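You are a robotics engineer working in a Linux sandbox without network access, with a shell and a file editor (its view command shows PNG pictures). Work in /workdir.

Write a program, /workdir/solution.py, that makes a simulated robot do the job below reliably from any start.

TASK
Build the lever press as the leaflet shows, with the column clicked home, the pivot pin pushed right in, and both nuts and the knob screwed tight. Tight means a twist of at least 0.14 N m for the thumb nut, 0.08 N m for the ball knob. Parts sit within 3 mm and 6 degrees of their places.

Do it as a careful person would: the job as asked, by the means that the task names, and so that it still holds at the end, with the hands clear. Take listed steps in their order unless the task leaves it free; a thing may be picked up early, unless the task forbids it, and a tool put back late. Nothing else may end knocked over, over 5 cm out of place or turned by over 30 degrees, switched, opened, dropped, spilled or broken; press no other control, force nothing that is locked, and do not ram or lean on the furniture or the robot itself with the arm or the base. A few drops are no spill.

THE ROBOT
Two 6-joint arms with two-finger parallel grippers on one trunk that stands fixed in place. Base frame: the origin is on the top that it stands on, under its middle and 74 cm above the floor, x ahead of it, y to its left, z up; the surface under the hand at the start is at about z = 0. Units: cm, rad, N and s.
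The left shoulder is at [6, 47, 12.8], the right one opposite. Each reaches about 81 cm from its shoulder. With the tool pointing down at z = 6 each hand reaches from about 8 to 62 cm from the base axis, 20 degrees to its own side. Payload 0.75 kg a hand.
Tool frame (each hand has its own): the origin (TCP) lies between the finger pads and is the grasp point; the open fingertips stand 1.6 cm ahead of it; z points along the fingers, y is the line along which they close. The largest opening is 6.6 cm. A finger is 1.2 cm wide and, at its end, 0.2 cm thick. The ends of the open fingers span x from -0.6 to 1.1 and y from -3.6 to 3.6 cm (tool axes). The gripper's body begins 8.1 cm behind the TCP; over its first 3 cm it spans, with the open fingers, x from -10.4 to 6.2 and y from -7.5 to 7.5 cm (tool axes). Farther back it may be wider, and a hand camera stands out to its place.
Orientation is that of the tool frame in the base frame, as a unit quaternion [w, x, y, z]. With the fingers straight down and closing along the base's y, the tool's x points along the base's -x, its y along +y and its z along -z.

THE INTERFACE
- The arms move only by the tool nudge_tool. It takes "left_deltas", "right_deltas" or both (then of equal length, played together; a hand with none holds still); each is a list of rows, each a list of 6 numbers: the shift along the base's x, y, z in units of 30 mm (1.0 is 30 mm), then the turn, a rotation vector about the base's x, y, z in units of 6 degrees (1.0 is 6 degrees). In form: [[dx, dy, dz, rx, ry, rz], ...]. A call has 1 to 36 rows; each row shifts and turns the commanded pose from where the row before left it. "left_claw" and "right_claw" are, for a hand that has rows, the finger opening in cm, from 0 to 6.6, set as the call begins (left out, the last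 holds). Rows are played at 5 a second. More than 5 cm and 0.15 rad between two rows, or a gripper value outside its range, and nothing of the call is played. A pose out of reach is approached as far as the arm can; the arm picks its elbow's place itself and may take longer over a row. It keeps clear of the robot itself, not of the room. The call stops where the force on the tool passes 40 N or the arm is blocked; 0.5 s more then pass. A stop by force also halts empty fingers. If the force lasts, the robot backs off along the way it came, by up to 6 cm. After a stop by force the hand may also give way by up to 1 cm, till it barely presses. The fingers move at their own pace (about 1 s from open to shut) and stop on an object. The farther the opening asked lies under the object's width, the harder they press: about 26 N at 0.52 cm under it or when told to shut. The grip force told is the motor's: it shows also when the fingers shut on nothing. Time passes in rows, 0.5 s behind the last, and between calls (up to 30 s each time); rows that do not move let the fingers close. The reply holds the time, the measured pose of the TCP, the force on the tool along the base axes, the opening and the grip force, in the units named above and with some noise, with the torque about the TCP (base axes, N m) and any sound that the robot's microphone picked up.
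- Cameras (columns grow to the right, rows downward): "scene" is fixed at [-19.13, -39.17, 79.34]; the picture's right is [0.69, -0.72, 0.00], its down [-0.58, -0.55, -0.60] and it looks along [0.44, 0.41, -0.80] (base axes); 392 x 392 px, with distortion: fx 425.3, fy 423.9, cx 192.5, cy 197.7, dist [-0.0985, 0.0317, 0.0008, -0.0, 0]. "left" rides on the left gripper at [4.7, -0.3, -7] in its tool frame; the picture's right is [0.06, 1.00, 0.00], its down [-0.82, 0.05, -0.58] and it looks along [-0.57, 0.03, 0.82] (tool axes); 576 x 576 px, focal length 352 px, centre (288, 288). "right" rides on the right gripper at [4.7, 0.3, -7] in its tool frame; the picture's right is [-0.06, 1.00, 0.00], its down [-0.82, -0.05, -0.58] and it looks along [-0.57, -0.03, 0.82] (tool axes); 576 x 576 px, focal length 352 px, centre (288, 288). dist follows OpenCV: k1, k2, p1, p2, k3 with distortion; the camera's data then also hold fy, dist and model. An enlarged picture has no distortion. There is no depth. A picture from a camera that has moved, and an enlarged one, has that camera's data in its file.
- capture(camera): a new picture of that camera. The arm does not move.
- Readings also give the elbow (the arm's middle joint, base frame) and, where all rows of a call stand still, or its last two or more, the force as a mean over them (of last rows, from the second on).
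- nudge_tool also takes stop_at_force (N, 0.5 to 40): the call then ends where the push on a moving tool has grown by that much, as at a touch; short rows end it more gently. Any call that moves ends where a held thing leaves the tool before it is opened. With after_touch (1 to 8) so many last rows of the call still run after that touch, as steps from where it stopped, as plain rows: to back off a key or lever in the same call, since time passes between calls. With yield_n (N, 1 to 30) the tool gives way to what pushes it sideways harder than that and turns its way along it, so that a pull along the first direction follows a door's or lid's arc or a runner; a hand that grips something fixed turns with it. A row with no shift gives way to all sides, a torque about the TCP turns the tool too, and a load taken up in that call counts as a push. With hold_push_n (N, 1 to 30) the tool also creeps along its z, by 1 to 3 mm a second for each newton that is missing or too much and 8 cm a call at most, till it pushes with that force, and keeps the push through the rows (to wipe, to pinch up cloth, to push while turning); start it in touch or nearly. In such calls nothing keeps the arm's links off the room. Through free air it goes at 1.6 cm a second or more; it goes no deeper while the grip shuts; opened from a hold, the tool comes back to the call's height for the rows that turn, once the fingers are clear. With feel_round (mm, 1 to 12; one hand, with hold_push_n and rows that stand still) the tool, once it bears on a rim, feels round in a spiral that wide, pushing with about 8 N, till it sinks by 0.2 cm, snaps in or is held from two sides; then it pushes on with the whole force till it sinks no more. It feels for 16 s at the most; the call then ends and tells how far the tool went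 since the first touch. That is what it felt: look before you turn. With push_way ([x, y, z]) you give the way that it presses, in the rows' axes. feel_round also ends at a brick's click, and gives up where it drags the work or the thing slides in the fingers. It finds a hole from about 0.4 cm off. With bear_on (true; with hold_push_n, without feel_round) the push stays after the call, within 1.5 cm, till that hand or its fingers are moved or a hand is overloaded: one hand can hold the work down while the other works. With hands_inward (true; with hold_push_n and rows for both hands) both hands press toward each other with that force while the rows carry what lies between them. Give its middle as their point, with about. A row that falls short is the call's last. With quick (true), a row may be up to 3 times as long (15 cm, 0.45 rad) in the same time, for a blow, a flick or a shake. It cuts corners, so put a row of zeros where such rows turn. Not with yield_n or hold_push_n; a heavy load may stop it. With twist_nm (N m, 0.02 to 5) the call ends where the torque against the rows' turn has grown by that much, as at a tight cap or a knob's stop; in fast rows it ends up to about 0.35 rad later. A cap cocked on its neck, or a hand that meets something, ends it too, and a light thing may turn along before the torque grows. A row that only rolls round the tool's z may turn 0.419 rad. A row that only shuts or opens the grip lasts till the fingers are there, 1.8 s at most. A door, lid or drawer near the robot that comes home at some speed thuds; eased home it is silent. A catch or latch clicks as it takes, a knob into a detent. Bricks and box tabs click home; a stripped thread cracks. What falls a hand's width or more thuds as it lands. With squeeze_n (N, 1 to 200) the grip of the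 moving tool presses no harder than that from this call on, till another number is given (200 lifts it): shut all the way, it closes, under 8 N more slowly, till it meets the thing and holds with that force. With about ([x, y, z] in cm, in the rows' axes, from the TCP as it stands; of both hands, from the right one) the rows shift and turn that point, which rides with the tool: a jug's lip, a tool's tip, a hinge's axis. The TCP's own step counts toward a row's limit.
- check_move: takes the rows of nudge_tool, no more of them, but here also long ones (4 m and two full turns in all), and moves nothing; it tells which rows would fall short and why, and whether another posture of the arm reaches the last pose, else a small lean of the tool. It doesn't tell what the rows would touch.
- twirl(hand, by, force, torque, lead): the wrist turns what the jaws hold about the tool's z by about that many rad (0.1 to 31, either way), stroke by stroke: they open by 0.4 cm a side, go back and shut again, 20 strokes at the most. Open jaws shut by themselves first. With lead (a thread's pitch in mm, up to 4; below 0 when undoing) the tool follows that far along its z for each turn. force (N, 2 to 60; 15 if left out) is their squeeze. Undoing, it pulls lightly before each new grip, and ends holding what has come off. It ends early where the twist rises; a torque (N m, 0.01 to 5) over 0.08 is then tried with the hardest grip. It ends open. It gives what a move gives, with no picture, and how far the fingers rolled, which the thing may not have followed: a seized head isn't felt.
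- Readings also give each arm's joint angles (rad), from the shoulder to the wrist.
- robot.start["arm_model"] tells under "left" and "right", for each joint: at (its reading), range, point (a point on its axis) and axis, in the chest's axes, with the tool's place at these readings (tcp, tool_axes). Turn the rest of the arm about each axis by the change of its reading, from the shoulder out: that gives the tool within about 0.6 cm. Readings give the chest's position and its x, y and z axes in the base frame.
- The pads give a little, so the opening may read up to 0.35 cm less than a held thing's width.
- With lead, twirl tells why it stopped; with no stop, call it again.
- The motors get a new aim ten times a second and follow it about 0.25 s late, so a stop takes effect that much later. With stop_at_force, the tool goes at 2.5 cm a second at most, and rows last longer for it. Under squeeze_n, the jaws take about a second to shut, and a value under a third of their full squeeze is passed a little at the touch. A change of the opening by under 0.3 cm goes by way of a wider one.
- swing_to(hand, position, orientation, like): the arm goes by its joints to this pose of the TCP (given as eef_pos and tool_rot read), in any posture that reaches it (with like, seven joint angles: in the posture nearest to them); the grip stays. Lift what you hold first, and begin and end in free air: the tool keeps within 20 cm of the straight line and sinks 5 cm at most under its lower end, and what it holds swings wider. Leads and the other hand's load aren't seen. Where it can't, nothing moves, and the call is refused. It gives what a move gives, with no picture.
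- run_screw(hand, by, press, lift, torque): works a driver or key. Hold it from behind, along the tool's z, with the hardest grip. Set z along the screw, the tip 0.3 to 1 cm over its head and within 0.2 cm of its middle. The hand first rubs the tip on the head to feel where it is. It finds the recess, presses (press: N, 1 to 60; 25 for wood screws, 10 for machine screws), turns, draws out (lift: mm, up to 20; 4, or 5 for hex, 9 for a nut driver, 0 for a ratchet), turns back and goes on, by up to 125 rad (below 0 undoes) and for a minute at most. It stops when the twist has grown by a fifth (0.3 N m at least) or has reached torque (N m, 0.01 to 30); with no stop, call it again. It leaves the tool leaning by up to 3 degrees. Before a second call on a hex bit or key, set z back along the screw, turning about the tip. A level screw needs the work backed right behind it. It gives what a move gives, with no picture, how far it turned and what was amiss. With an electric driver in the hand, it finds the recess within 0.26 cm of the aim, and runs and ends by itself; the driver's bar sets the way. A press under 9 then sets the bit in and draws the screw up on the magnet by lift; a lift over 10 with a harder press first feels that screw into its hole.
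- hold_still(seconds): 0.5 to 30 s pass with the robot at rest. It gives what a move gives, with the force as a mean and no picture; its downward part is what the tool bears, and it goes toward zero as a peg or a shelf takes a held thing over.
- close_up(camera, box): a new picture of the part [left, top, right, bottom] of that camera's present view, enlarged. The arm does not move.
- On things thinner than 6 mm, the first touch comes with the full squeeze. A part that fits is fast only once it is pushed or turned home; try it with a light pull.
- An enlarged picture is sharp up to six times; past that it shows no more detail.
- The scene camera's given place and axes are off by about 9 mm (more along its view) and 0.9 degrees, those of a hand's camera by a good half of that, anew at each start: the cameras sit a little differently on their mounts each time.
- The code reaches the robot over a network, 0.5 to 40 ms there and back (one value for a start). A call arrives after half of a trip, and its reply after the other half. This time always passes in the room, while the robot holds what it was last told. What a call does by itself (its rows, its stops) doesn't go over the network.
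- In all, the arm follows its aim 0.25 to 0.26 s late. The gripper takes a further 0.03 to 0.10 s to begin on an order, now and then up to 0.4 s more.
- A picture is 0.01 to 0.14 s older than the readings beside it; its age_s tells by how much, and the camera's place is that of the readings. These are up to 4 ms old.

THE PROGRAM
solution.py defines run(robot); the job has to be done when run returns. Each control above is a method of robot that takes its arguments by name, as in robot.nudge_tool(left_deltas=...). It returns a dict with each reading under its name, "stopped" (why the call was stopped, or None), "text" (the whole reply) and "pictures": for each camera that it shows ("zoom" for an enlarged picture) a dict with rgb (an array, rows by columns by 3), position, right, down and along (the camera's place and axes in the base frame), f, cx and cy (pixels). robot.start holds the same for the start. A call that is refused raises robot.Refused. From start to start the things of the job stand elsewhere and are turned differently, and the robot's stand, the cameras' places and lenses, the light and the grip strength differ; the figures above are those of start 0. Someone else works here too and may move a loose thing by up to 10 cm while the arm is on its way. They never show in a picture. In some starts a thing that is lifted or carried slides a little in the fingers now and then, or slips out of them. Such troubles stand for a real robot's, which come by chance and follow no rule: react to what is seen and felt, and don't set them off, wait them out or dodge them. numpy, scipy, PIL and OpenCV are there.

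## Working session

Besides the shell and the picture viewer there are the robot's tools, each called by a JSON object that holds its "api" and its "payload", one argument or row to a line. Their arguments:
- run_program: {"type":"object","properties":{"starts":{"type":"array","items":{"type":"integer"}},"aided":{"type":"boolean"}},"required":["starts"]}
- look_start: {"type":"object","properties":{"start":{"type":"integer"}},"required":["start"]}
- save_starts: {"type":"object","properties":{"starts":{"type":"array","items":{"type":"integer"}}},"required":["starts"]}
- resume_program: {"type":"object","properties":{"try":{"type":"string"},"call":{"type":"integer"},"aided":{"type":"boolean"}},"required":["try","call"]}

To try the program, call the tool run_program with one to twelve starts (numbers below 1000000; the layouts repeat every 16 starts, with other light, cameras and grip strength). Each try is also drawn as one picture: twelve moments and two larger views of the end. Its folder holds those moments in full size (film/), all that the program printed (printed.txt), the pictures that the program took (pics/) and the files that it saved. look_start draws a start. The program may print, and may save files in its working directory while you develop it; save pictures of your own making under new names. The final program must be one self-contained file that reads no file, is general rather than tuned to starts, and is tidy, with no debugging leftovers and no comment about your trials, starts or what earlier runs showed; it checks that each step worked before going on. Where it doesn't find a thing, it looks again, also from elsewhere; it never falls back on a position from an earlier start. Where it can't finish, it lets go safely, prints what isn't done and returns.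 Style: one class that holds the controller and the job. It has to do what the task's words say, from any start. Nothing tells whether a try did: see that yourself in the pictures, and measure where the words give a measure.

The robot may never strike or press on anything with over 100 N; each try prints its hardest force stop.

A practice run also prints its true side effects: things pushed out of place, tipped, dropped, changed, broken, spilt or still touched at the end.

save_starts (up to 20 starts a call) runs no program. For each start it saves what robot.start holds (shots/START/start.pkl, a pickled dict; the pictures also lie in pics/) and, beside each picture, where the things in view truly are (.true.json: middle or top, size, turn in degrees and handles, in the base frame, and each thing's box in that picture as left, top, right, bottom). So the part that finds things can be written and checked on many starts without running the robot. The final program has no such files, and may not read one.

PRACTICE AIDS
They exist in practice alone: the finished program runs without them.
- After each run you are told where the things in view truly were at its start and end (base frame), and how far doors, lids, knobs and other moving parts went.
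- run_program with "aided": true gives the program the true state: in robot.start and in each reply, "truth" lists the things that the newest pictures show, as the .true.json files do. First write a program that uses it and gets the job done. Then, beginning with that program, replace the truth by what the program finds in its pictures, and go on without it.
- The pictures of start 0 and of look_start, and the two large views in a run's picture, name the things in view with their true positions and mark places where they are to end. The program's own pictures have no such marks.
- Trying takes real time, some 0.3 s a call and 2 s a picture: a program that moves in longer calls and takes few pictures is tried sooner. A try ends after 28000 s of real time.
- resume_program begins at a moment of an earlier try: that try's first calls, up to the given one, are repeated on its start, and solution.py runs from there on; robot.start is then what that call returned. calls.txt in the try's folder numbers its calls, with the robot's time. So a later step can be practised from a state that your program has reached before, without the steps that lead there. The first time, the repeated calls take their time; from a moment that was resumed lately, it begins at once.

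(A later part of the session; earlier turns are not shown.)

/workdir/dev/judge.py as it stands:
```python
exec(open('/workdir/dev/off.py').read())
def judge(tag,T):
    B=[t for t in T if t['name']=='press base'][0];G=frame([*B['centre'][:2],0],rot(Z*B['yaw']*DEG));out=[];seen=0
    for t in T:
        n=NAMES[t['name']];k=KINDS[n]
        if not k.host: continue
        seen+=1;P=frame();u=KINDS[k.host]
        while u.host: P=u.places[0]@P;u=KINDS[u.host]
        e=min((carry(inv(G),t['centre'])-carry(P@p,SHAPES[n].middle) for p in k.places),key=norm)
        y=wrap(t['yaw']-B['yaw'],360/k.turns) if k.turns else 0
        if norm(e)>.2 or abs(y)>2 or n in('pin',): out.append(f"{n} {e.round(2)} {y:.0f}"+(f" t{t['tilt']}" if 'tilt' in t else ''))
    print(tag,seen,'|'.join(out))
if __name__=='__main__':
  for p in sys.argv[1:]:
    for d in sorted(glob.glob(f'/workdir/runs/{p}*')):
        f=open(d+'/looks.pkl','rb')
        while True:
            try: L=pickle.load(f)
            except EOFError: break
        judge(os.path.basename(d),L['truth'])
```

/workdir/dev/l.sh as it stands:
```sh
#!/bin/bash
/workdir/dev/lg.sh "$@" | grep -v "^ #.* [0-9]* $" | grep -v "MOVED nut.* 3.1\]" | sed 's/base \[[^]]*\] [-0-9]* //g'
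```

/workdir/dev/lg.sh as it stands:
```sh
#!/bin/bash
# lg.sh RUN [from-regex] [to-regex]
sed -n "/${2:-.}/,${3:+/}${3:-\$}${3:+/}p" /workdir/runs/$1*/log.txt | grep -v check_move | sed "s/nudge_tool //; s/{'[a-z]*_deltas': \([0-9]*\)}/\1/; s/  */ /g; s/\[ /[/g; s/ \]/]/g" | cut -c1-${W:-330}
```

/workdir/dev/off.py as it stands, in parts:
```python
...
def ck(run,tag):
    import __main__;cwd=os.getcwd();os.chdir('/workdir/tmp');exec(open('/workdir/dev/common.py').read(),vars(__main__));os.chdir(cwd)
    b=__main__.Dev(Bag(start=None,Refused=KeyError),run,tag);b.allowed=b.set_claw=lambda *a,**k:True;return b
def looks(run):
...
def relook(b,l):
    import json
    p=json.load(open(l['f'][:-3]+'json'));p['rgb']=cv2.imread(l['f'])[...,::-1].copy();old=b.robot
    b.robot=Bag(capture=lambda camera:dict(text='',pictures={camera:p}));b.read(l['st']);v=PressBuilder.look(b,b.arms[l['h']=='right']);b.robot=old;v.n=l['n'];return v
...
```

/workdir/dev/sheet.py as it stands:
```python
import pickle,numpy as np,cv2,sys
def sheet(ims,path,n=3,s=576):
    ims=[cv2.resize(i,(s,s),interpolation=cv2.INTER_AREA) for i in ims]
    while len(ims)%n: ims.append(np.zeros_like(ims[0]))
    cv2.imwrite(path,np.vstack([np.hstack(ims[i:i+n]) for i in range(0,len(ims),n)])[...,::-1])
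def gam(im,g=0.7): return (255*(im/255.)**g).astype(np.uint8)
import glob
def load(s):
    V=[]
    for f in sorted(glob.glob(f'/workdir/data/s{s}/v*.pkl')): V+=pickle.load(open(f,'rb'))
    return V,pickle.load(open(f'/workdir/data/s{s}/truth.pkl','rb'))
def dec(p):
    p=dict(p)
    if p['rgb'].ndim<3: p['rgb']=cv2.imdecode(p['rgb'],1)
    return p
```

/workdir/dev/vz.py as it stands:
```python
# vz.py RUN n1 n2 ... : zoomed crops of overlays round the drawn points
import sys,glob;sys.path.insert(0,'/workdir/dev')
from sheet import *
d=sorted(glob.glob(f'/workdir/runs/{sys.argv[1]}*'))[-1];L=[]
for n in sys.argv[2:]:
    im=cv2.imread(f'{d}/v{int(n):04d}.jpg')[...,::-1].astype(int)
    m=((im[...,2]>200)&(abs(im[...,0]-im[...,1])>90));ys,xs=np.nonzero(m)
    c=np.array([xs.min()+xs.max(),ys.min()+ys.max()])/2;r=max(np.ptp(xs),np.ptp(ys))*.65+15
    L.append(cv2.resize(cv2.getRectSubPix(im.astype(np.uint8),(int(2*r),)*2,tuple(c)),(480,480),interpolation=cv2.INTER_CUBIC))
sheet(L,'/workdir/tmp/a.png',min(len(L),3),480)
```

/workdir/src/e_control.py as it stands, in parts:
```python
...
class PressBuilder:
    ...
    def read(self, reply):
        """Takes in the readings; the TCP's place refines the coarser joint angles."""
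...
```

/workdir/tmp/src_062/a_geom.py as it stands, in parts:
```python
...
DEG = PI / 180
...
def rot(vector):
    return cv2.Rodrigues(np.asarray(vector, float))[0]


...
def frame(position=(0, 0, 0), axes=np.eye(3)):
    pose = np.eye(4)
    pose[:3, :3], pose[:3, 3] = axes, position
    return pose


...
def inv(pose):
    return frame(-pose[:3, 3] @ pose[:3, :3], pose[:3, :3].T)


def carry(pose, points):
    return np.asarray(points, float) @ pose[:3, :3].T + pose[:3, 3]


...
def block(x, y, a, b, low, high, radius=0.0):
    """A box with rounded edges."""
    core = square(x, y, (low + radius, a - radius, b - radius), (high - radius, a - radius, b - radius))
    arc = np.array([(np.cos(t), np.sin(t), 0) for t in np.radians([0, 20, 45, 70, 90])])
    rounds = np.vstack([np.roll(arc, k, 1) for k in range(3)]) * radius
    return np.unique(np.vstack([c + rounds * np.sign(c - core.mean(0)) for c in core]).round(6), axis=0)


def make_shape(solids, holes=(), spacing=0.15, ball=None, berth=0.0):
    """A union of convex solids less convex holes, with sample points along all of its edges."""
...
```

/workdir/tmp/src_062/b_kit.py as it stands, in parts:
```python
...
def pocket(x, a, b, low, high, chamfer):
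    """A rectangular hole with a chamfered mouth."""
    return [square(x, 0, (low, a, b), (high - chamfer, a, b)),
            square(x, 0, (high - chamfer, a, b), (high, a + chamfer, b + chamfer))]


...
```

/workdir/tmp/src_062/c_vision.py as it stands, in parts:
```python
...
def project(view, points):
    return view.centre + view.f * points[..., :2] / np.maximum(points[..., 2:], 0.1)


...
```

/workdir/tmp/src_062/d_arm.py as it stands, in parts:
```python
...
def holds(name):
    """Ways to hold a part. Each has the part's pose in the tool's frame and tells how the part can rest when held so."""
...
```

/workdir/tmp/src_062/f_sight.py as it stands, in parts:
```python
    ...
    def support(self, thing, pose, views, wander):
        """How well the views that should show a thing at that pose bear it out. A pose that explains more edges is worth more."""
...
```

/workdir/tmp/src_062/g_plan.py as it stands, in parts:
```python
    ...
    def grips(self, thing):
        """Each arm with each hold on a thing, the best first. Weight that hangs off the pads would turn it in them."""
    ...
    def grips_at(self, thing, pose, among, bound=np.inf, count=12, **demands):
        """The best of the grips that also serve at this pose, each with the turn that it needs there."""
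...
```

```bash
cd /workdir && python3 dev/judge.py 062; for d in runs/062_*; do echo "## $(basename $d) $(tr '\n' ' ' < $d/printed.txt | cut -c1-700)"; done
```

```text
062_start34 13 lever [ 0.11 -0.16 -0.1 ] -2 t1|pin [ 0.13 -0.06 -0.  ] 0 t91|knob [ 0.16 -0.26 -0.25] 0 t1
062_start36 13 spring [-20.06 -20.66 -13.6 ] 0 t0|ram [ -3.03 -26.2   -6.8 ] 0 t0|lever [-13.32 -18.25 -16.8 ] -135 t0|pin [-15.26 -13.44 -17.1 ] -165 t90|knob [-30.09 -25.76 -18.75] 0 t0
062_start39 13 pin [0.21 0.08 0.  ] 0 t91|knob [ 0.15 -0.33 -0.25] 0 t2
062_start43 13 nest [11.24  8.7  -1.46] -76 t90|head [ 35.24  -8.39 -10.4 ] 53 t0|bush [ 17.83  -1.2  -10.35] 0 t0|spring [ 13.22 -11.21 -13.6 ] 0 t0|ram [ -6.82 -20.95  -6.8 ] 0 t0|guard [-17.96 -21.21  -1.  ] 3 t0|lever [ -5.66 -11.88 -16.8 ] -166 t0|pin [-12.2    2.55 -17.1 ] -161 t90|column [46.94 -7.93 -1.42] 29 t0|knob [-33.5   -3.09 -18.75] 0 t0
062_start44 13 lever [ 0.19 -0.16 -0.1 ] -1 t1|pin [ 0.15 -0.09 -0.1 ] 1 t91|knob [ 0.15 -0.26 -0.25] 0 t1
062_start48 13 lever [ 0.25  0.12 -0.1 ] 0 t2|pin [ 0.2  -0.02  0.  ] 0 t91|knob [ 0.2   0.04 -0.25] 0 t2
062_start49 13 pin [0.15 0.12 0.  ] 0 t91|knob [ 0.11 -0.19 -0.25] 0 t2
062_start51 13 lever [ 0.16  0.12 -0.1 ] 0 t2|pin [ 0.2   0.04 -0.  ] 0 t91|knob [ 0.23  0.18 -0.25] 0 t2
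062_start53 13 lever [ 0.13  0.18 -0.1 ] 1 t2|pin [0.14 0.   0.  ] 0 t91|knob [ 0.2   0.31 -0.25] 0 t2
062_start54 13 lever [ 0.24  0.14 -0.1 ] -1 t2|pin [0.25 0.15 0.  ] 0 t91|knob [ 0.26  0.01 -0.25] 0 t2
062_start56 13 lever [ 0.14 -0.24 -0.1 ] -3 t2|pin [0.14 0.   0.  ] -1 t91|knob [ 0.16 -0.47 -0.25] 0 t2
062_start57 13 lever [ 0.2  -0.12 -0.1 ] -2 t2|pin [ 0.21 -0.01  0.  ] 0 t91|knob [ 0.15 -0.23 -0.25] 0 t2
## 062_start34 Setback: the nut slipped out of the fingers. The press is built. 
## 062_start36 Setback: the nut slipped out of the fingers. Setback: the bush is not home. Setback: the fingers missed the bush. Setback: the fingers missed the bush. Setback: the fingers missed the bush. Setback: the fingers missed the bush. Setback: the fingers missed the bush. Setback: the fingers missed the bush. Setback: the fingers missed the bush. Setback: the fingers missed the bush. Setback: the fingers missed the bush. Not fitted: bush, spring, ram, lever, pin, knob. 
## 062_start39 Setback: the knob is not home. Setback: the knob is not home. The press is built. 
## 062_start43 Setback: the nut is not where it was. Setback: the nest slipped out of the fingers. Setback: there is no grip that takes the nest to its place. Setback: there is no grip that takes the nest to its place. Setback: there is no grip that takes the nest to its place. Not fitted: nest, guard, column, head, bush, spring, ram, lever, pin, knob. 
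## 062_start44 Setback: the pin is not where it was. The press is built. 
## 062_start48 The press is built. 
## 062_start49 The press is built. 
## 062_start51 The press is built. 
## 062_start53 Setback: the knob is not where it was. The press is built. 
## 062_start54 Setback: the plate has slid in the fingers. Setback: the knob has slid in the fingers. The press is built. 
## 062_start56 Setback: the bush is not where it was. The press is built. 
## 062_start57 Setback: the nut slipped out of the fingers. Setback: the guard is not home. Setback: the knob is not home. Setback: the knob is not home. Setback: the knob is not home. Setback: the knob is not home. Setback: the knob is not home. Setback: the knob is not home. Setback: the knob is not home. The press is built. 
```

```bash
cd /workdir && dev/l.sh 062_start36 "===== bush" | grep -v "^ #" | cut -c1-150 | head -75
```

```text
 ===== bush right 7.0 (0, 16) False False
 fit#662 bush 0.62 len 26 [-0.01 0.04 -0.1] [0.42 -0.08 -0.12]
 fit#665 bush 0.68 len 26 [-0.02 -0.02 0.03] [0.16 0.09 0.]
 fit#667 bush 0.74 len 27 [0. 0.02 0.03] [-0.08 -0.06 0.]
 took [0.08 0.04 -0.08] 2.47
 fit#670 bush held 0.73 len 25 [-0.02 -0.01 0.01] [-0.6 0.19 0.01]
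 fit#673 bush held 0.74 len 25 [0. 0.01 0.05] [-0. -0.08 0.]
 fit#673 head 0.68 len 59 [-0.04 -0.05 0.02] [0.14 0.04 1.01]
 fit#676 bush held 0.75 len 26 [0.01 0.07 0.01] [1.35 -0.2 0.01]
 fit#676 head 0.66 len 43 [-0.01 0.01 0.05] [0.02 0.47 -0.02]
 settled [0. -0. 2.84] TRUE [-0.08 0.04 2.75] yaw -118 tilt 2 z [13.1, 16.9] 0
 entered [0. -0.03 1.54] TRUE [-0.08 0.04 1.55] yaw -119 tilt 0 z [11.9, 15.6] 0
 entered [0. -0.03 1.54] TRUE [-0.08 0.04 1.55] yaw -119 tilt 0 z [11.9, 15.6] 0
 fit#684 bush held 0.74 len 26 [0. -0.01 0.04] [-0.2 -0.01 0.05]
 entered [-0.01 -0.04 1.58] TRUE [-0.08 0.04 1.55] yaw -119 tilt 0 z [11.9, 15.6] 0
 left [-0.03 0.05 0.26] TRUE [-0.01 0.11 0.15] yaw -119 tilt 1 z [10.6, 14.3] 0
 fit#687 bush held 0.76 len 25 [-0. -0.05 -0.] [-0.92 0.04 0.03]
 wiggled [0.05 -0.01 0.26] TRUE [-0. -0.03 0.25] yaw -119 tilt 1 z [10.6, 14.3] 0
 left [0.04 -0.02 0.27] TRUE [-0. -0.03 0.25] yaw -119 tilt 1 z [10.6, 14.3] 0
 fit#690 bush held 0.75 len 25 [-0. -0. -0.] [-0.01 0.03 -0.01]
 wiggled [0.07 -0.01 0.26] TRUE [-0. -0.03 0.25] yaw -119 tilt 1 z [10.6, 14.3] 0
 left [0.06 -0.01 0.26] TRUE [-0. -0.03 0.25] yaw -119 tilt 1 z [10.6, 14.3] 0
 fit#693 bush held 0.76 len 26 [-0. -0.01 0.01] [-0.25 0.09 0.]
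 wiggled [0.08 -0. 0.25] TRUE [-0. -0.03 0.15] yaw -119 tilt 1 z [10.6, 14.3] 0
 fit#701 head 0.73 len 63 [-0.04 0.01 0.16] [0.26 0.9 -0.19]
 fit#701 bush 0.59 len 18 [0.03 0.01 -0.17] [-0.16 0.61 -0.07]
 fit#704 head 0.69 len 65 [-0.06 -0.02 0.12] [-0.23 0.91 0.47]
 fit#704 bush 0.60 len 19 [-0.01 0.02 -0.17] [-0.57 0.65 0.07]
 gap [0.17 0.17] TRUE [-0. -0.03 -0.05] yaw -121 tilt 1 z [10.3, 14.0] 0
 SETBACK the bush is not home
 ===== bush left 8.1 (0, -30) False True
 fit#717 bush 0.76 len 24 [0.03 -0.03 0.07] [-0.05 -0.23 -0.94]
 fit#720 bush 0.75 len 20 [0.04 0. 0.06] [-0.04 0.01 -0.01]
 fit#726 bush 0.78 len 21 [0.05 0.03 0.05] [0.02 0.07 0.]
 took [-0.15 -0.06 -0.19] 3.36
 SETBACK the fingers missed the bush
 ===== bush left 8.7 (0, -30) False True
 fit#738 bush 0.77 len 25 [0.02 0.01 0.1] [0.03 -0.42 -0.09]
 fit#741 bush 0.78 len 22 [0.05 0. 0.04] [-0.09 -0.01 -0.01]
 fit#743 bush 0.78 len 21 [0.04 0.02 0.05] [-0.04 0.14 -0.01]
 took [-0. 0.03 -0.27] 3.35
 SETBACK the fingers missed the bush
 ===== bush left 8.8 (0, -16) False True
 fit#755 bush 0.72 len 27 [0.06 0.01 0.07] [0.14 -0.25 0.18]
 fit#758 bush 0.75 len 24 [-0.03 0.02 -0.01] [-0.07 -0.05 -0.]
 fit#762 bush 0.71 len 24 [0.04 0.03 0.05] [-0.02 0.03 0.01]
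 took [-0.03 -0.06 -0.21] 3.38
 SETBACK the fingers missed the bush
 ===== bush left 9.5 (0, -30) False True
 fit#774 bush 0.77 len 25 [-0.02 -0.05 0.1] [-0.03 -0.3 -0.89]
 fit#777 bush 0.79 len 21 [0.02 0.02 0.04] [-0.04 -0.06 -0.01]
 fit#783 bush 0.79 len 21 [0.03 0.01 0.06] [0.03 0.12 0.]
 took [-0.1 -0.08 -0.23] 3.37
 SETBACK the fingers missed the bush
 ===== bush left 10.2 (0, -40) False True
 fit#795 bush 0.76 len 25 [0.03 -0.02 0.12] [-0.06 -0.22 -0.74]
 fit#798 bush 0.79 len 20 [0. 0. 0.05] [0.1 0.07 0.02]
 fit#802 bush 0.79 len 19 [0.04 0.01 0.04] [0.03 0.09 0.02]
 took [-0.01 0.01 0.06] 3.34
 SETBACK the fingers missed the bush
 ===== bush left 10.8 (1, -30) False True
 fit#814 bush 0.75 len 25 [-0.02 -0.02 0.15] [-0.05 -0.25 -0.55]
 fit#817 bush 0.77 len 22 [0.03 0.04 0.02] [-0.04 -0.03 -0.]
 fit#821 bush 0.77 len 21 [0.03 0.01 0.03] [-0.02 0.11 -0.]
 took [-0.04 -0.08 -0.09] 3.37
 SETBACK the fingers missed the bush
 ===== bush left 10.9 (0, -40) False True
 fit#833 bush 0.77 len 24 [0.04 0. 0.14] [0.04 -0.26 -1.04]
 fit#836 bush 0.78 len 20 [0.02 0.04 0.03] [0.03 0.04 0.03]
 fit#840 bush 0.80 len 19 [0.02 0.01 0.03] [0.03 0.11 0.01]
 took [-0.05 0.03 -0.05] 3.35
 SETBACK the fingers missed the bush
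 ===== bush left 9.9 (0, 0) False True
 fit#852 bush 0.74 len 25 [0.09 0.08 0.24] [-0.05 0.05 0.3]
 fit#855 bush 0.72 len 28 [0.02 0.01 0.] [0.02 -0.09 -0.02]
```

```bash
cd /workdir && for r in 39 57; do dev/l.sh 062_start$r "===== knob" | grep -B6 "^ gap" | grep -v "^ #" | cut -c1-150 | head -24; done; dev/l.sh 062_start57 "===== guard" "CHECKPOINT guard"| grep -B8 "^ gap" | grep -v "^ #" | cut -c1-150
```

```text
 @ 37.63 0.2 [0.1 -0.08 0.11] 2.88 TRUE [0.14 -0.05 -0.15] yaw -143 tilt 3 z [18.5, 21.4] 0
 @ 37.69 0.35 [0.12 -0.12 0.12] 2.88 TRUE [0.14 -0.05 -0.15] yaw -144 tilt 1 z [18.6, 21.4] 0
 fit#872 lever 0.90 len 26 [-0.21 0.25 -0.24] [-0.29 0.55 -1.7]
 fit#872 knob 0.85 len 9 [0.14 -0.14 0.24] [1.55 1.52 -0.]
 fit#875 lever 0.88 len 21 [-0.2 -0.4 -0.14] [-0.18 0.41 1.59]
 fit#875 knob 0.80 len 9 [0.12 0.03 0.25] [-0.35 1.4 -0.]
 gap [0.24 0.25] TRUE [0.22 -0.11 -0.25] yaw -144 tilt 2 z [18.4, 21.3] 0
--
 @ 37.89 0.41 [0.25 -0.08 0.23] 2.85 TRUE [0.22 -0.26 -0.35] yaw -145 tilt 2 z [18.4, 21.3] 0
 @ 37.95 0.34 [0.29 -0.09 0.22] 2.83 TRUE [0.15 -0.33 -0.35] yaw -145 tilt 2 z [18.4, 21.3] 0
 fit#900 lever 0.84 len 29 [0.21 0.41 -0.26] [-0.14 0.29 -2.6]
 fit#900 knob 0.85 len 9 [0.13 -0.13 0.23] [1.48 1.5 -0.]
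 fit#903 lever 0.89 len 21 [-0.16 -0.41 -0.13] [-0.19 0.38 1.59]
 fit#903 knob 0.82 len 9 [0.09 0.02 0.21] [-0.23 1.05 -0.]
 gap [0.23 0.21] TRUE [0.15 -0.33 -0.25] yaw -145 tilt 2 z [18.4, 21.3] 0
--
 fit#933 lever 0.68 len 24 [-0.08 0.05 -0.12] [-0.13 0.23 0.78]
 fit#933 knob 0.84 len 9 [0.33 -0.21 -0.17] [2.37 3.64 -0.]
 fit#936 lever 0.74 len 27 [0.14 -0.33 -0.44] [0.28 0.1 0.26]
 fit#936 knob 0.38 len 9 [-0.02 0.02 0.92] [-0.22 -0.2 0.]
 fit#941 lever 0.66 len 14 [-0.16 0.54 -0.05] [0.13 -0.4 -2.41]
 fit#941 knob 0.84 len 9 [0.08 0.14 -0.61] [-1.57 0.84 -0.]
 gap [0.17 inf 0.61] TRUE [0.23 -0.4 -0.25] yaw -145 tilt 2 z [18.4, 21.3] 0
--
 fit#1172 lever 0.80 len 25 [-0.24 0.17 -0.42] [-0.28 0.66 -3.17]
 fit#1172 knob 0.83 len 9 [0.12 -0.12 0.41] [1.4 1.39 0.]
 fit#1175 lever 0.84 len 21 [-0.39 0.15 -0.32] [-0.12 0.27 -1.25]
 fit#1175 knob 0.20 len 9 [0.01 -0.01 -0.25] [0.1 0.15 -0.]
 fit#1180 lever 0.72 len 25 [-0.2 -0.6 -0.17] [-0.05 0.55 2.94]
 fit#1180 knob 0.52 len 9 [0.14 0.21 0.61] [-2.34 1.61 0.]
 gap [0.41 inf 0.61] TRUE [0.18 -0.37 -0.25] yaw 34 tilt 2 z [18.4, 21.3] 0
--
 fit#1210 lever 0.77 len 25 [0.12 0.42 -0.33] [-0.41 0.2 -1.84]
 fit#1210 knob 0.45 len 9 [0.1 -0.2 0.65] [2.16 1.08 -0.03]
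 fit#1213 lever 0.85 len 22 [0.12 0.16 -0.37] [-0.13 -0.11 -0.95]
 fit#1213 knob 0.20 len 9 [0.01 -0. -0.23] [0.04 0.1 -0.]
 fit#1218 lever 0.71 len 27 [-0.22 -0.55 -0.19] [-0.07 0.48 2.43]
 fit#1218 knob 0.47 len 9 [0.11 0.19 0.69] [-2.08 1.18 0.]
 gap [0.65 inf 0.69] TRUE [0.18 -0.37 -0.25] yaw 34 tilt 1 z [18.5, 21.3] 0
--
 fit#1252 lever 0.75 len 21 [0.22 -0.13 -0.38] [0.06 -0.12 1.81]
 fit#1252 knob 0.18 len 9 [0.03 0. 0.16] [-0.04 0.37 0.]
 fit#1255 lever 0.70 len 19 [-0.03 0.22 -0.14] [0.3 -0.2 -0.51]
 fit#1255 knob 0.28 len 9 [0.01 0.01 -0.41] [-0.13 0.15 -0.]
 fit#1261 lever 0.80 len 24 [0.03 0.3 -0.37] [-0.43 0.29 -1.94]
 fit#1261 knob 0.51 len 9 [0.12 -0.18 0.59] [2.03 1.28 -0.02]
 gap [inf inf 0.59] TRUE [0.2 -0.14 -0.25] yaw 35 tilt 2 z [18.5, 21.3] 0
--
 entered [0. -0.01 0.63] TRUE [-0.04 0.11 1.1] yaw 1 tilt 4 z [2.3, 8.7] 0
 fit#536 guard held 0.60 len 10 [-0.02 0.14 0.04] [1.23 0.26 -0.14]
 entered [0.1 -0.13 0.67] TRUE [-0.04 0.11 1.1] yaw 1 tilt 4 z [2.3, 8.7] 0
 left [0. 0.04 -0.12] TRUE [-0.04 0.11 0.3] yaw 1 tilt 4 z [1.5, 7.9] 0
 fit#546 base 0.71 len 50 [0.04 0.14 0.05] [0.03 -0.4 0.11]
 fit#546 guard 0.82 len 20 [-0.02 -0.05 0.18] [-3.68 1.85 0.88]
 fit#549 base 0.74 len 67 [-0.1 -0.13 0.11] [-0.52 -0. -0.06]
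 fit#549 guard 0.74 len 21 [0.05 0.01 0.27] [-2.99 -0.61 0.83]
 gap [0.18 0.27] TRUE [-0.04 0.11 0.3] yaw 1 tilt 4 z [1.5, 7.9] 0
--
 ===== guard right 1.0 (0, -8) False True
 fit#560 guard 0.70 len 22 [-0. 0.06 -0.01] [-0.11 0.64 -1.03]
 fit#563 guard 0.62 len 21 [-0.01 0. -0.01] [-0.02 0.33 0.37]
 fit#567 guard 0.63 len 21 [-0.01 0.02 -0.] [-0.08 0.08 -0.48]
 took [0. -0.06 -0.24] 0.42
 left [0.06 0.03 0.07] TRUE [-0.04 0.11 0.1] yaw 0 tilt 4 z [1.4, 7.7] 0
 fit#578 base 0.71 len 51 [0.12 0.09 0.05] [-0.02 -0.38 0.08]
 fit#578 guard 0.81 len 20 [-0.01 -0.04 0.08] [-3.05 2.43 0.67]
 gap [0.08] TRUE [-0.04 0.11 0.2] yaw 0 tilt 4 z [1.4, 7.7] 0
```

```bash
cd /workdir && python3 dev/vz.py 062_start36 701 704 720 && cp tmp/a.png tmp/b.png && python3 dev/vz.py 062_start57 1172 1175 1180 546 549 578; dev/l.sh 062_start57 "===== guard" "CHECKPOINT guard"| grep -v "^ #" | cut -c1-150 | head -20
```

```text
 ===== guard right 2.4 (0, 0) False False
 fit#501 guard 0.76 len 13 [0.03 -0.15 0.05] [0.04 -0.03 -0.]
 fit#504 guard 0.70 len 21 [-0. -0.03 0.04] [0.1 0.11 -0.33]
 fit#508 guard 0.71 len 21 [0. -0.03 0.02] [0.05 -0.34 0.59]
 took [0.06 -0.11 -0.27] 0.4
 fit#511 guard held 0.62 len 19 [-0. -0.02 -0.04] [-0.13 -0.17 -1.18]
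 SLIP guard #513 [-0.44 -0.09 0.58] tool [23. -4. 10.] at [23.4, -3.9, 7.0] tilt 0 w 0.4
 SLID TRUE [-2.92 -0.08 2.6] yaw 1 tilt 0 z [4.0, 10.1] 0
 fit#514 guard held 0.68 len 19 [-0.01 0.01 -0.55] [0.23 0.18 0.38]
 fit#514 base 0.66 len 146 [-0.17 -0.1 0.12] [-0.35 -0.13 0.46]
 fit#517 guard held 0.67 len 19 [0.03 -0. -0.01] [0. -0.12 -0.02]
 fit#517 base 0.74 len 73 [0.01 0.01 0.05] [0.05 -0.08 0.13]
 settled [-0.01 0. 1.76] TRUE [-0. -0.03 1.9] yaw 1 tilt 0 z [3.3, 9.3] 0
 entered [-0.01 0.1 1.06] TRUE [-0. -0.03 1.2] yaw 1 tilt 1 z [2.5, 8.6] 0
 entered [-0.01 0.1 1.06] TRUE [-0. -0.03 1.2] yaw 1 tilt 1 z [2.5, 8.6] 0
 fit#525 guard held 0.63 len 19 [0.05 0.21 0.08] [1.85 -0.59 -0.78]
 entered [0.05 -0.1 1.13] TRUE [-0. -0.03 1.2] yaw 1 tilt 1 z [2.5, 8.6] 0
 SLID TRUE [-3.05 -0.11 3.1] yaw 2 tilt 1 z [4.4, 10.5] 0
 fit#529 guard held 0.71 len 17 [-0.09 -0.21 -0.41] [-5.3 0.66 0.67]
 fit#529 base 0.66 len 155 [0.01 0.01 0.15] [-0.37 -0.13 0.05]
```

View /workdir/tmp/b.png

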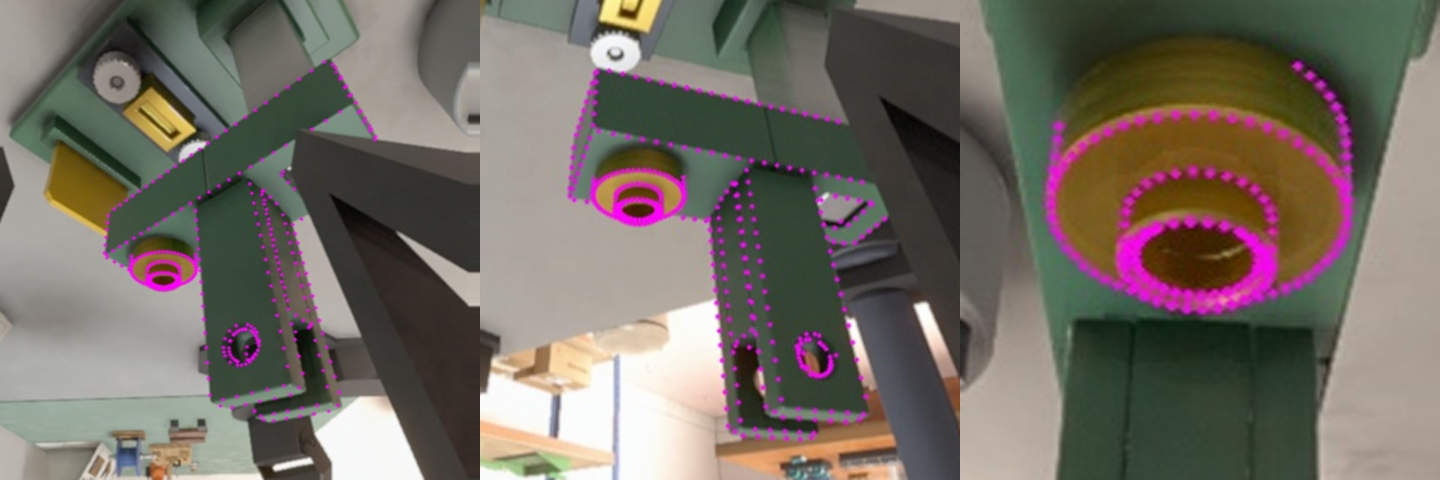

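View /workdir/tmp/a.png

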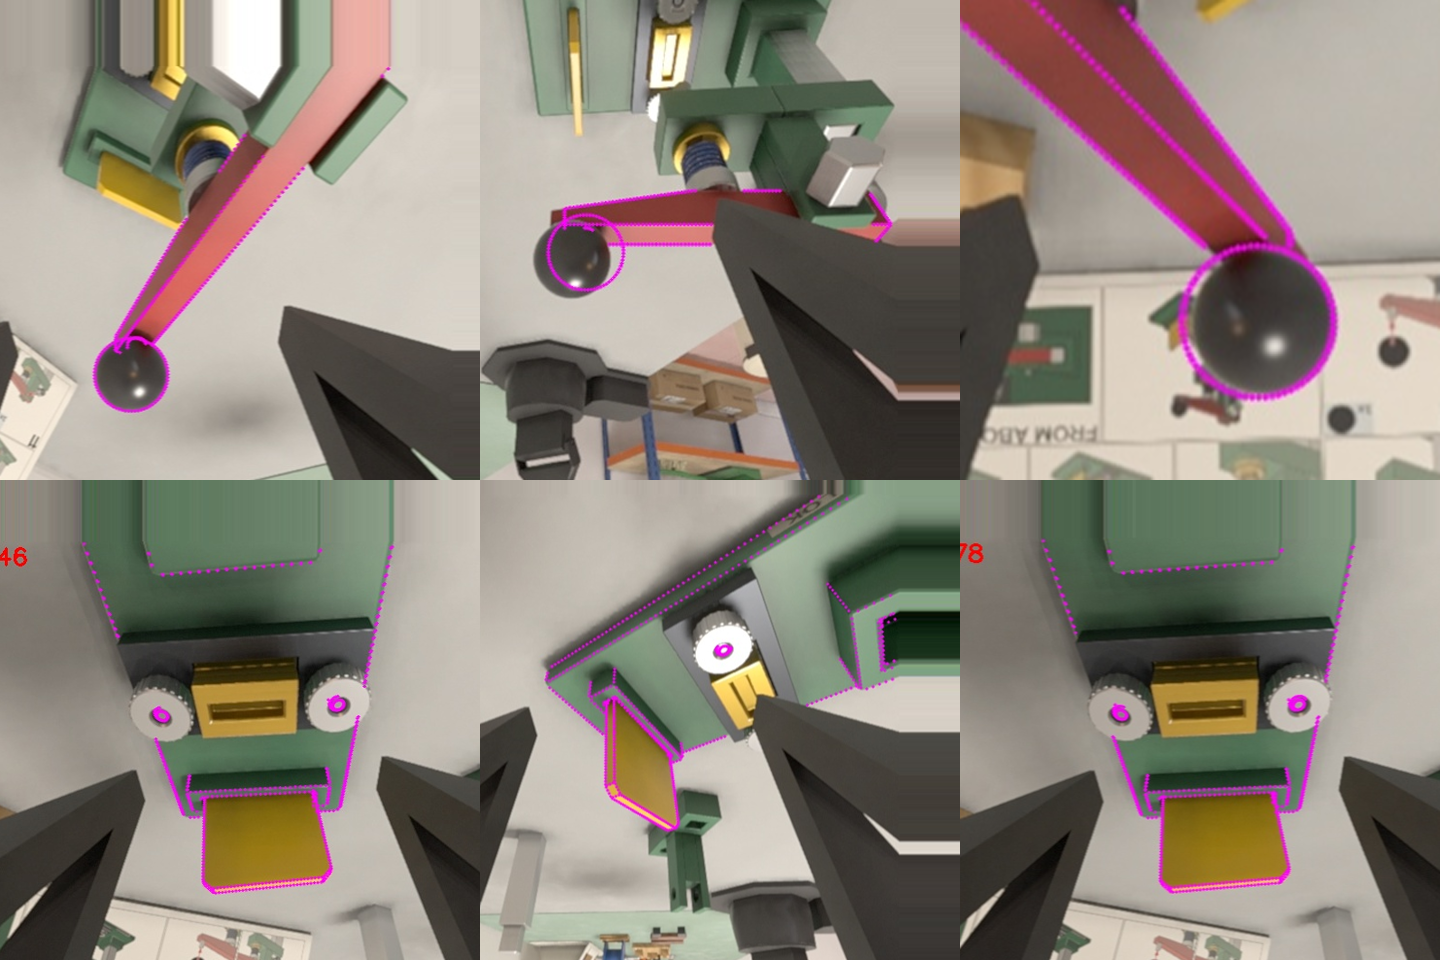

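```bash
cd /workdir && dev/l.sh 062_start43 "===== nest" | grep -v "^ #" | grep -v "fit#" | cut -c1-170 | head -40; ls runs/062_start43/film
```

```text
 ===== nest left 4.3 (0, 0) [0. 0. 1. 14. 0. -0.] False
 took [-0.01 0.05 -0.] 2.19
 ===== nest right 2.0 (0, 0) False False
 took [0.05 0.06 -0.11] 2.17
 SLIP nest #490 [0.03 -2.87 7.41] tool [14. 0. 10.] at [17.2, -0.1, 1.1] tilt 90 w 0.0
 SETBACK the nest slipped out of the fingers
 examined nest 0.74 [17.03 -0.22 1.17] [-0. -0. -1.]
 found nest 0.74 [17.03 -0.22 1.17] [-0. -0. -1.]
 found truly [17.2, -0.1, 1.1] yaw 0.0 tilt 90 believed tilt 180
 SETBACK there is no grip that takes the nest to its place
 examined nest 0.74 [16.96 -0.28 1.16] [0. 0. -1.]
 found nest 0.74 [16.96 -0.28 1.16] [0. 0. -1.]
 found truly [17.2, -0.1, 1.1] yaw 0.0 tilt 90 believed tilt 180
 SETBACK there is no grip that takes the nest to its place
 examined nest 0.75 [16.99 -0.48 1.16] [-0. -0. -1.]
 found nest 0.75 [16.99 -0.48 1.16] [-0. -0. -1.]
 found truly [17.2, -0.1, 1.1] yaw 0.0 tilt 90 believed tilt 180
 SETBACK there is no grip that takes the nest to its place
CHECKPOINT end real 678 cpu 73 567
00_0s.png
01_31s.png
02_53s.png
03_114s.png
04_147s.png
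05_186s.png
06_237s.png
07_298s.png
08_373s.png
09_516s.png
10_648s.png
11_791s.png
```

```bash
cd /workdir && ls runs/062_start43/v05*; python3 - <<'EOF'
exec(open('/workdir/dev/off.py').read())
d,L=looks('062_start43')
print([(l['n'],l['h']) for l in L if l['n']>485])
sheet([cv2.imread(l['f'])[...,::-1] for l in L if l['n']>490][:6],'/workdir/tmp/a.png',3,500)
EOF
```

```text
runs/062_start43/v0514.jpg
runs/062_start43/v0536.jpg
runs/062_start43/v0558.jpg
[(487, 'right'), (503, 'right'), (506, 'right'), (510, 'right'), (514, 'right'), (524, 'right'), (527, 'right'), (531, 'right'), (536, 'right'), (546, 'right'), (549, 'right'), (553, 'right'), (558, 'right')]
```

View /workdir/tmp/a.png

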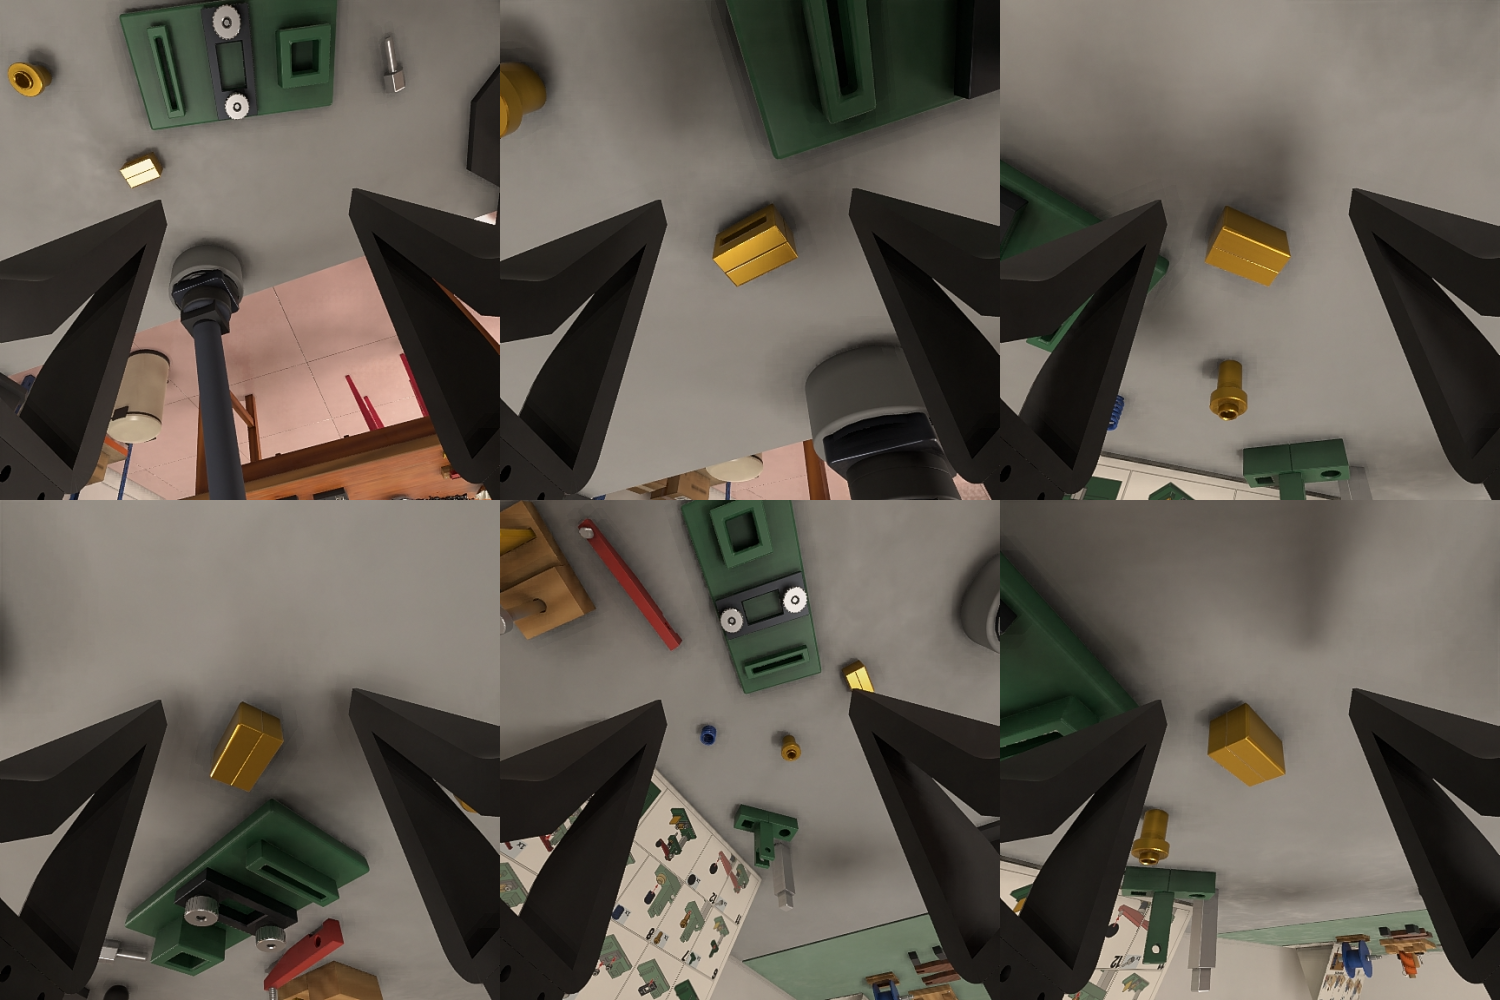

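```bash
cd /workdir && cat dev/pl.py dev/drop.py; cat > tmp/n43.py <<'EOF'
exec(open('/workdir/dev/off.py').read())
b=ck('062_start43','end');d,L=looks('062_start43');t=b.named['nest'];t.lost=True
V=[relook(b,l) for l in L if l['n'] in(506,510,514)]
m=t.shape.middle
for a in (0,90,180,270):
    P=t.pose@frame(m,rot(Y*a*DEG))@frame(-m);f=b.support(t,P,V,.5);print(a,P[2,:3],round(f.score,2),round(f.worth,2),[(round(x[2].score,2),round(x[2].length)) for x in f.fits])
g=b.grips(t);tk=b.grips_at(t,t.pose,g,count=16)
print([(k.arm.name[0],k.hold.rank,k.hold.tilt,k.hold.lies,round(k.cost,1)) for k in tk])
print([(h.rank,h.tilt,h.lies) for h in holds('nest') if h.tilt>=0 and len(h.lies)>1])
EOF
python3 tmp/n43.py
```

```text
exec(open('/workdir/dev/lay.py').read())
for s in map(int,sys.argv[1:]):
    b=layout(s);b.allowed=b.set_claw=lambda *a,**k:True;out=[];t0=time.time()
    B=b.named['base'].pose
    for t in b.things:
        if not t.kind.host: continue
        if t.lost: out.append(t.name+'?')
        else:
            try: p=b.plan(t);out.append(t.name+':%s%s%.1f/%d,%d'%(p.arm.name[0],'' if p.stop is None else '>',p.cost,p.hold.rank,p.hold.tilt))
            except Setback: out.append(t.name+':--')
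        b.attach(t,b.named[t.kind.host],t.seat)
    print(s,B[:2,3],round(heading(B)/DEG),' '.join(out),round(time.time()-t0))
class D2(Dev):
    def fitting(s,thing,among,bound=np.inf,count=6):
        return [Bag(arm=g.arm,hold=g.hold,cost=g.cost,turns=[*g.turns,frame()]) for g in among if g.hold.rank==0 and abs(g.hold.tilt)<=(30 if count==1 and thing.pose[2,2]>.99 else 8)][:count]
def run(robot):
    if not ARGS: b=D2(robot);b.survey();b.save('survey')
    else: b=D2(robot,*ARGS[0].split(':'))
    rng=np.random.default_rng(int(abs(b.arms[0].errors[0])*1e7))
    for t in b.parts:
        if getattr(t,'tested',0): continue
        bad=False;nowhere=0
        for k in range(7):
            try:
                if bad:
                    for a in b.arms: b.free_hand(a)
                bad=False;b.locate(b.root(t));b.locate(t)
                if getattr(t,'dropped',0) and (t.pose[2,2]>.99 or t.name=='lever'): break
                if getattr(t,'dropped',0): b.save(t.name+str(k))
                p=b.plan(t);b.note('=====',t.name,p.arm.name,round(p.cost,1),(p.hold.rank,p.hold.tilt),p.stop is not None and p.stop[:3,2:].T.ravel())
                t.tried.append((p.hold.rank,p.hold.tilt));top=t.pose[2,2]<.9;b.grasp(t,p);b.lift(p.arm,top)
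                if not getattr(t,'dropped',0): t.dropped=1;b.drop(p.arm,rng)
                b.put_down(p.arm,*[p.stop][:p.stop is not None]);t.lost=top
            except (Setback,robot.Refused) as why:
                b.note('SETBACK',why);bad=True
                if 'nowhere' in str(why): break
            except Exception: log(traceback.format_exc());print('CRASH');bad=True;break
        try:
            for a in b.arms: b.free_hand(a)
        except Exception: log(traceback.format_exc())
        t.tested=1;c=t.pose[:3,3] if t.pose is not None else 0
        log('   RESULT',t.name,k,[(u['centre'],u['tilt']) for u in sorted(b.robot.truth.get(t.name,[]),key=lambda u:norm(u['centre']-c))[:1]]);b.save(t.name)
    b.save('end')
0 [-0. -0. -1.] 0.74 2.63 [(np.float64(0.74), 30), (np.float64(0.81), 30), (np.float64(0.7), 29)]
90 [ 1. -0. -0.] 0.64 2.18 [(np.float64(0.69), 26), (np.float64(0.58), 37), (np.float64(0.69), 34)]
180 [ 0. -0.  1.] 0.41 0.98 [(np.float64(0.31), 42), (np.float64(0.46), 40), (np.float64(0.45), 40)]
270 [-1. -0.  0.] 0.73 2.52 [(np.float64(0.78), 37), (np.float64(0.68), 26), (np.float64(0.76), 23)]
[('l', 2, 160, {3}, np.float64(8.1)), ('r', 2, 160, {3}, np.float64(8.1)), ('l', 2, 150, {3}, np.float64(8.1)), ('r', 2, 170, {3}, np.float64(8.4)), ('l', 2, 170, {3}, np.float64(8.4)), ('l', 2, -150, {3}, np.float64(8.5)), ('r', 2, -160, {3}, np.float64(8.5)), ('r', 2, -170, {3}, np.float64(8.6)), ('l', 2, -160, {3}, np.float64(8.7)), ('l', 2, -170, {3}, np.float64(8.7)), ('r', 3, 160, {3}, np.float64(8.7)), ('l', 3, 160, {3}, np.float64(8.7)), ('r', 3, -160, {3}, np.float64(8.7)), ('l', 3, -160, {3}, np.float64(8.8)), ('r', 2, 180, {3}, np.float64(8.8)), ('l', 2, 180, {3}, np.float64(8.8))]
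[(0, 40, {0, 2}), (1, 40, {0, 1}), (2, 40, {0, 2}), (2, 130, {2, 3}), (3, 40, {0, 1}), (3, 130, {1, 3})]
```

```bash
cd /workdir && grep -H -A1 "found nest" runs/05[2-9]*/log.txt runs/06*/log.txt | grep "found truly" | grep -v "tilt 0 believed tilt 0" | cut -c1-120; cat > tmp/n43.py <<'EOF'
exec(open('/workdir/dev/off.py').read())
b=ck('062_start43','end');d,L=looks('062_start43');t=b.named['nest'];t.lost=True
pk=pocket(0, 0.34, 1.35, 1.2, 2.33, 0.06)
M={'old':t.shape,'plain':make_shape([block(0,0,1.1,1.8,0,2.33)],pk),
'seam':make_shape([block(0,0,1.1,1.8,0,1.17),block(0,0,1.1,1.8,1.23,2.33),block(0,0,1.0,1.7,1,1.2)],pk),
'round':make_shape([block(0,0,1.1,1.8,0,2.35,.06)],pk)}
for ns in ((506,510,514),(527,531,536),(549,553,558)):
  V=[relook(b,l) for l in L if l['n'] in ns]
  for k,t.shape in M.items():
    m=t.shape.middle;o=[]
    for a in (0,90,180,270):
        P=t.pose@frame(m,rot(Y*a*DEG))@frame(-m);f=b.support(t,P,V,.5);o.append('%d: %.2f %.2f %5.1f'%(a,f.score,f.worth,sum((x[2].score-.4)*x[2].length for x in f.fits)))
    print(k,' | '.join(o))
ims=[]
for l in L:
    if l['n'] in (506,510,514,527,531,536):
        v=relook(b,l);c=project(v,carry(inv(v.eye)@t.pose,t.shape.middle));ims.append(cv2.resize(cv2.getRectSubPix(v.rgb,(130,130),tuple(c)),(400,400),interpolation=cv2.INTER_CUBIC))
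sheet(ims,'/workdir/tmp/a.png',3,400)
EOF
python3 tmp/n43.py
```

```text
runs/062_start43/log.txt-   found truly [17.2, -0.1, 1.1] yaw 0.0 tilt 90 believed tilt 180
runs/062_start43/log.txt-   found truly [17.2, -0.1, 1.1] yaw 0.0 tilt 90 believed tilt 180
runs/062_start43/log.txt-   found truly [17.2, -0.1, 1.1] yaw 0.0 tilt 90 believed tilt 180
old 0: 0.74 2.63  31.6 | 90: 0.64 2.18  23.7 | 180: 0.41 0.98   0.8 | 270: 0.73 2.52  29.7
plain 0: 0.79 2.37  24.0 | 90: 0.62 1.94  18.0 | 180: 0.40 0.93  -0.3 | 270: 0.75 2.42  25.9
seam 0: 0.60 1.88  18.8 | 90: 0.60 2.09  21.5 | 180: 0.41 1.09   1.4 | 270: 0.72 2.69  33.8
round 0: 0.79 2.14  19.7 | 90: 0.69 1.87  15.8 | 180: 0.60 1.63  14.1 | 270: 0.75 2.10  19.6
old 0: 0.74 2.59  30.4 | 90: 0.62 2.09  22.0 | 180: 0.38 0.82  -2.7 | 270: 0.75 2.58  30.4
plain 0: 0.80 2.39  24.3 | 90: 0.60 1.82  15.9 | 180: 0.37 0.74  -4.1 | 270: 0.74 2.36  25.0
seam 0: 0.59 1.83  17.9 | 90: 0.59 2.06  20.8 | 180: 0.39 0.99  -0.2 | 270: 0.69 2.51  30.5
round 0: 0.81 2.20  20.3 | 90: 0.70 1.90  16.4 | 180: 0.61 1.69  14.9 | 270: 0.74 2.05  18.9
old 0: 0.75 2.62  30.9 | 90: 0.63 2.14  22.9 | 180: 0.39 0.86  -1.9 | 270: 0.74 2.57  30.3
plain 0: 0.80 2.41  24.5 | 90: 0.61 1.87  16.9 | 180: 0.38 0.82  -2.5 | 270: 0.74 2.38  25.4
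seam 0: 0.58 1.79  17.2 | 90: 0.60 2.11  22.0 | 180: 0.38 0.89  -2.1 | 270: 0.70 2.54  31.0
round 0: 0.81 2.20  20.3 | 90: 0.70 1.91  16.8 | 180: 0.61 1.68  14.8 | 270: 0.75 2.09  19.5
```

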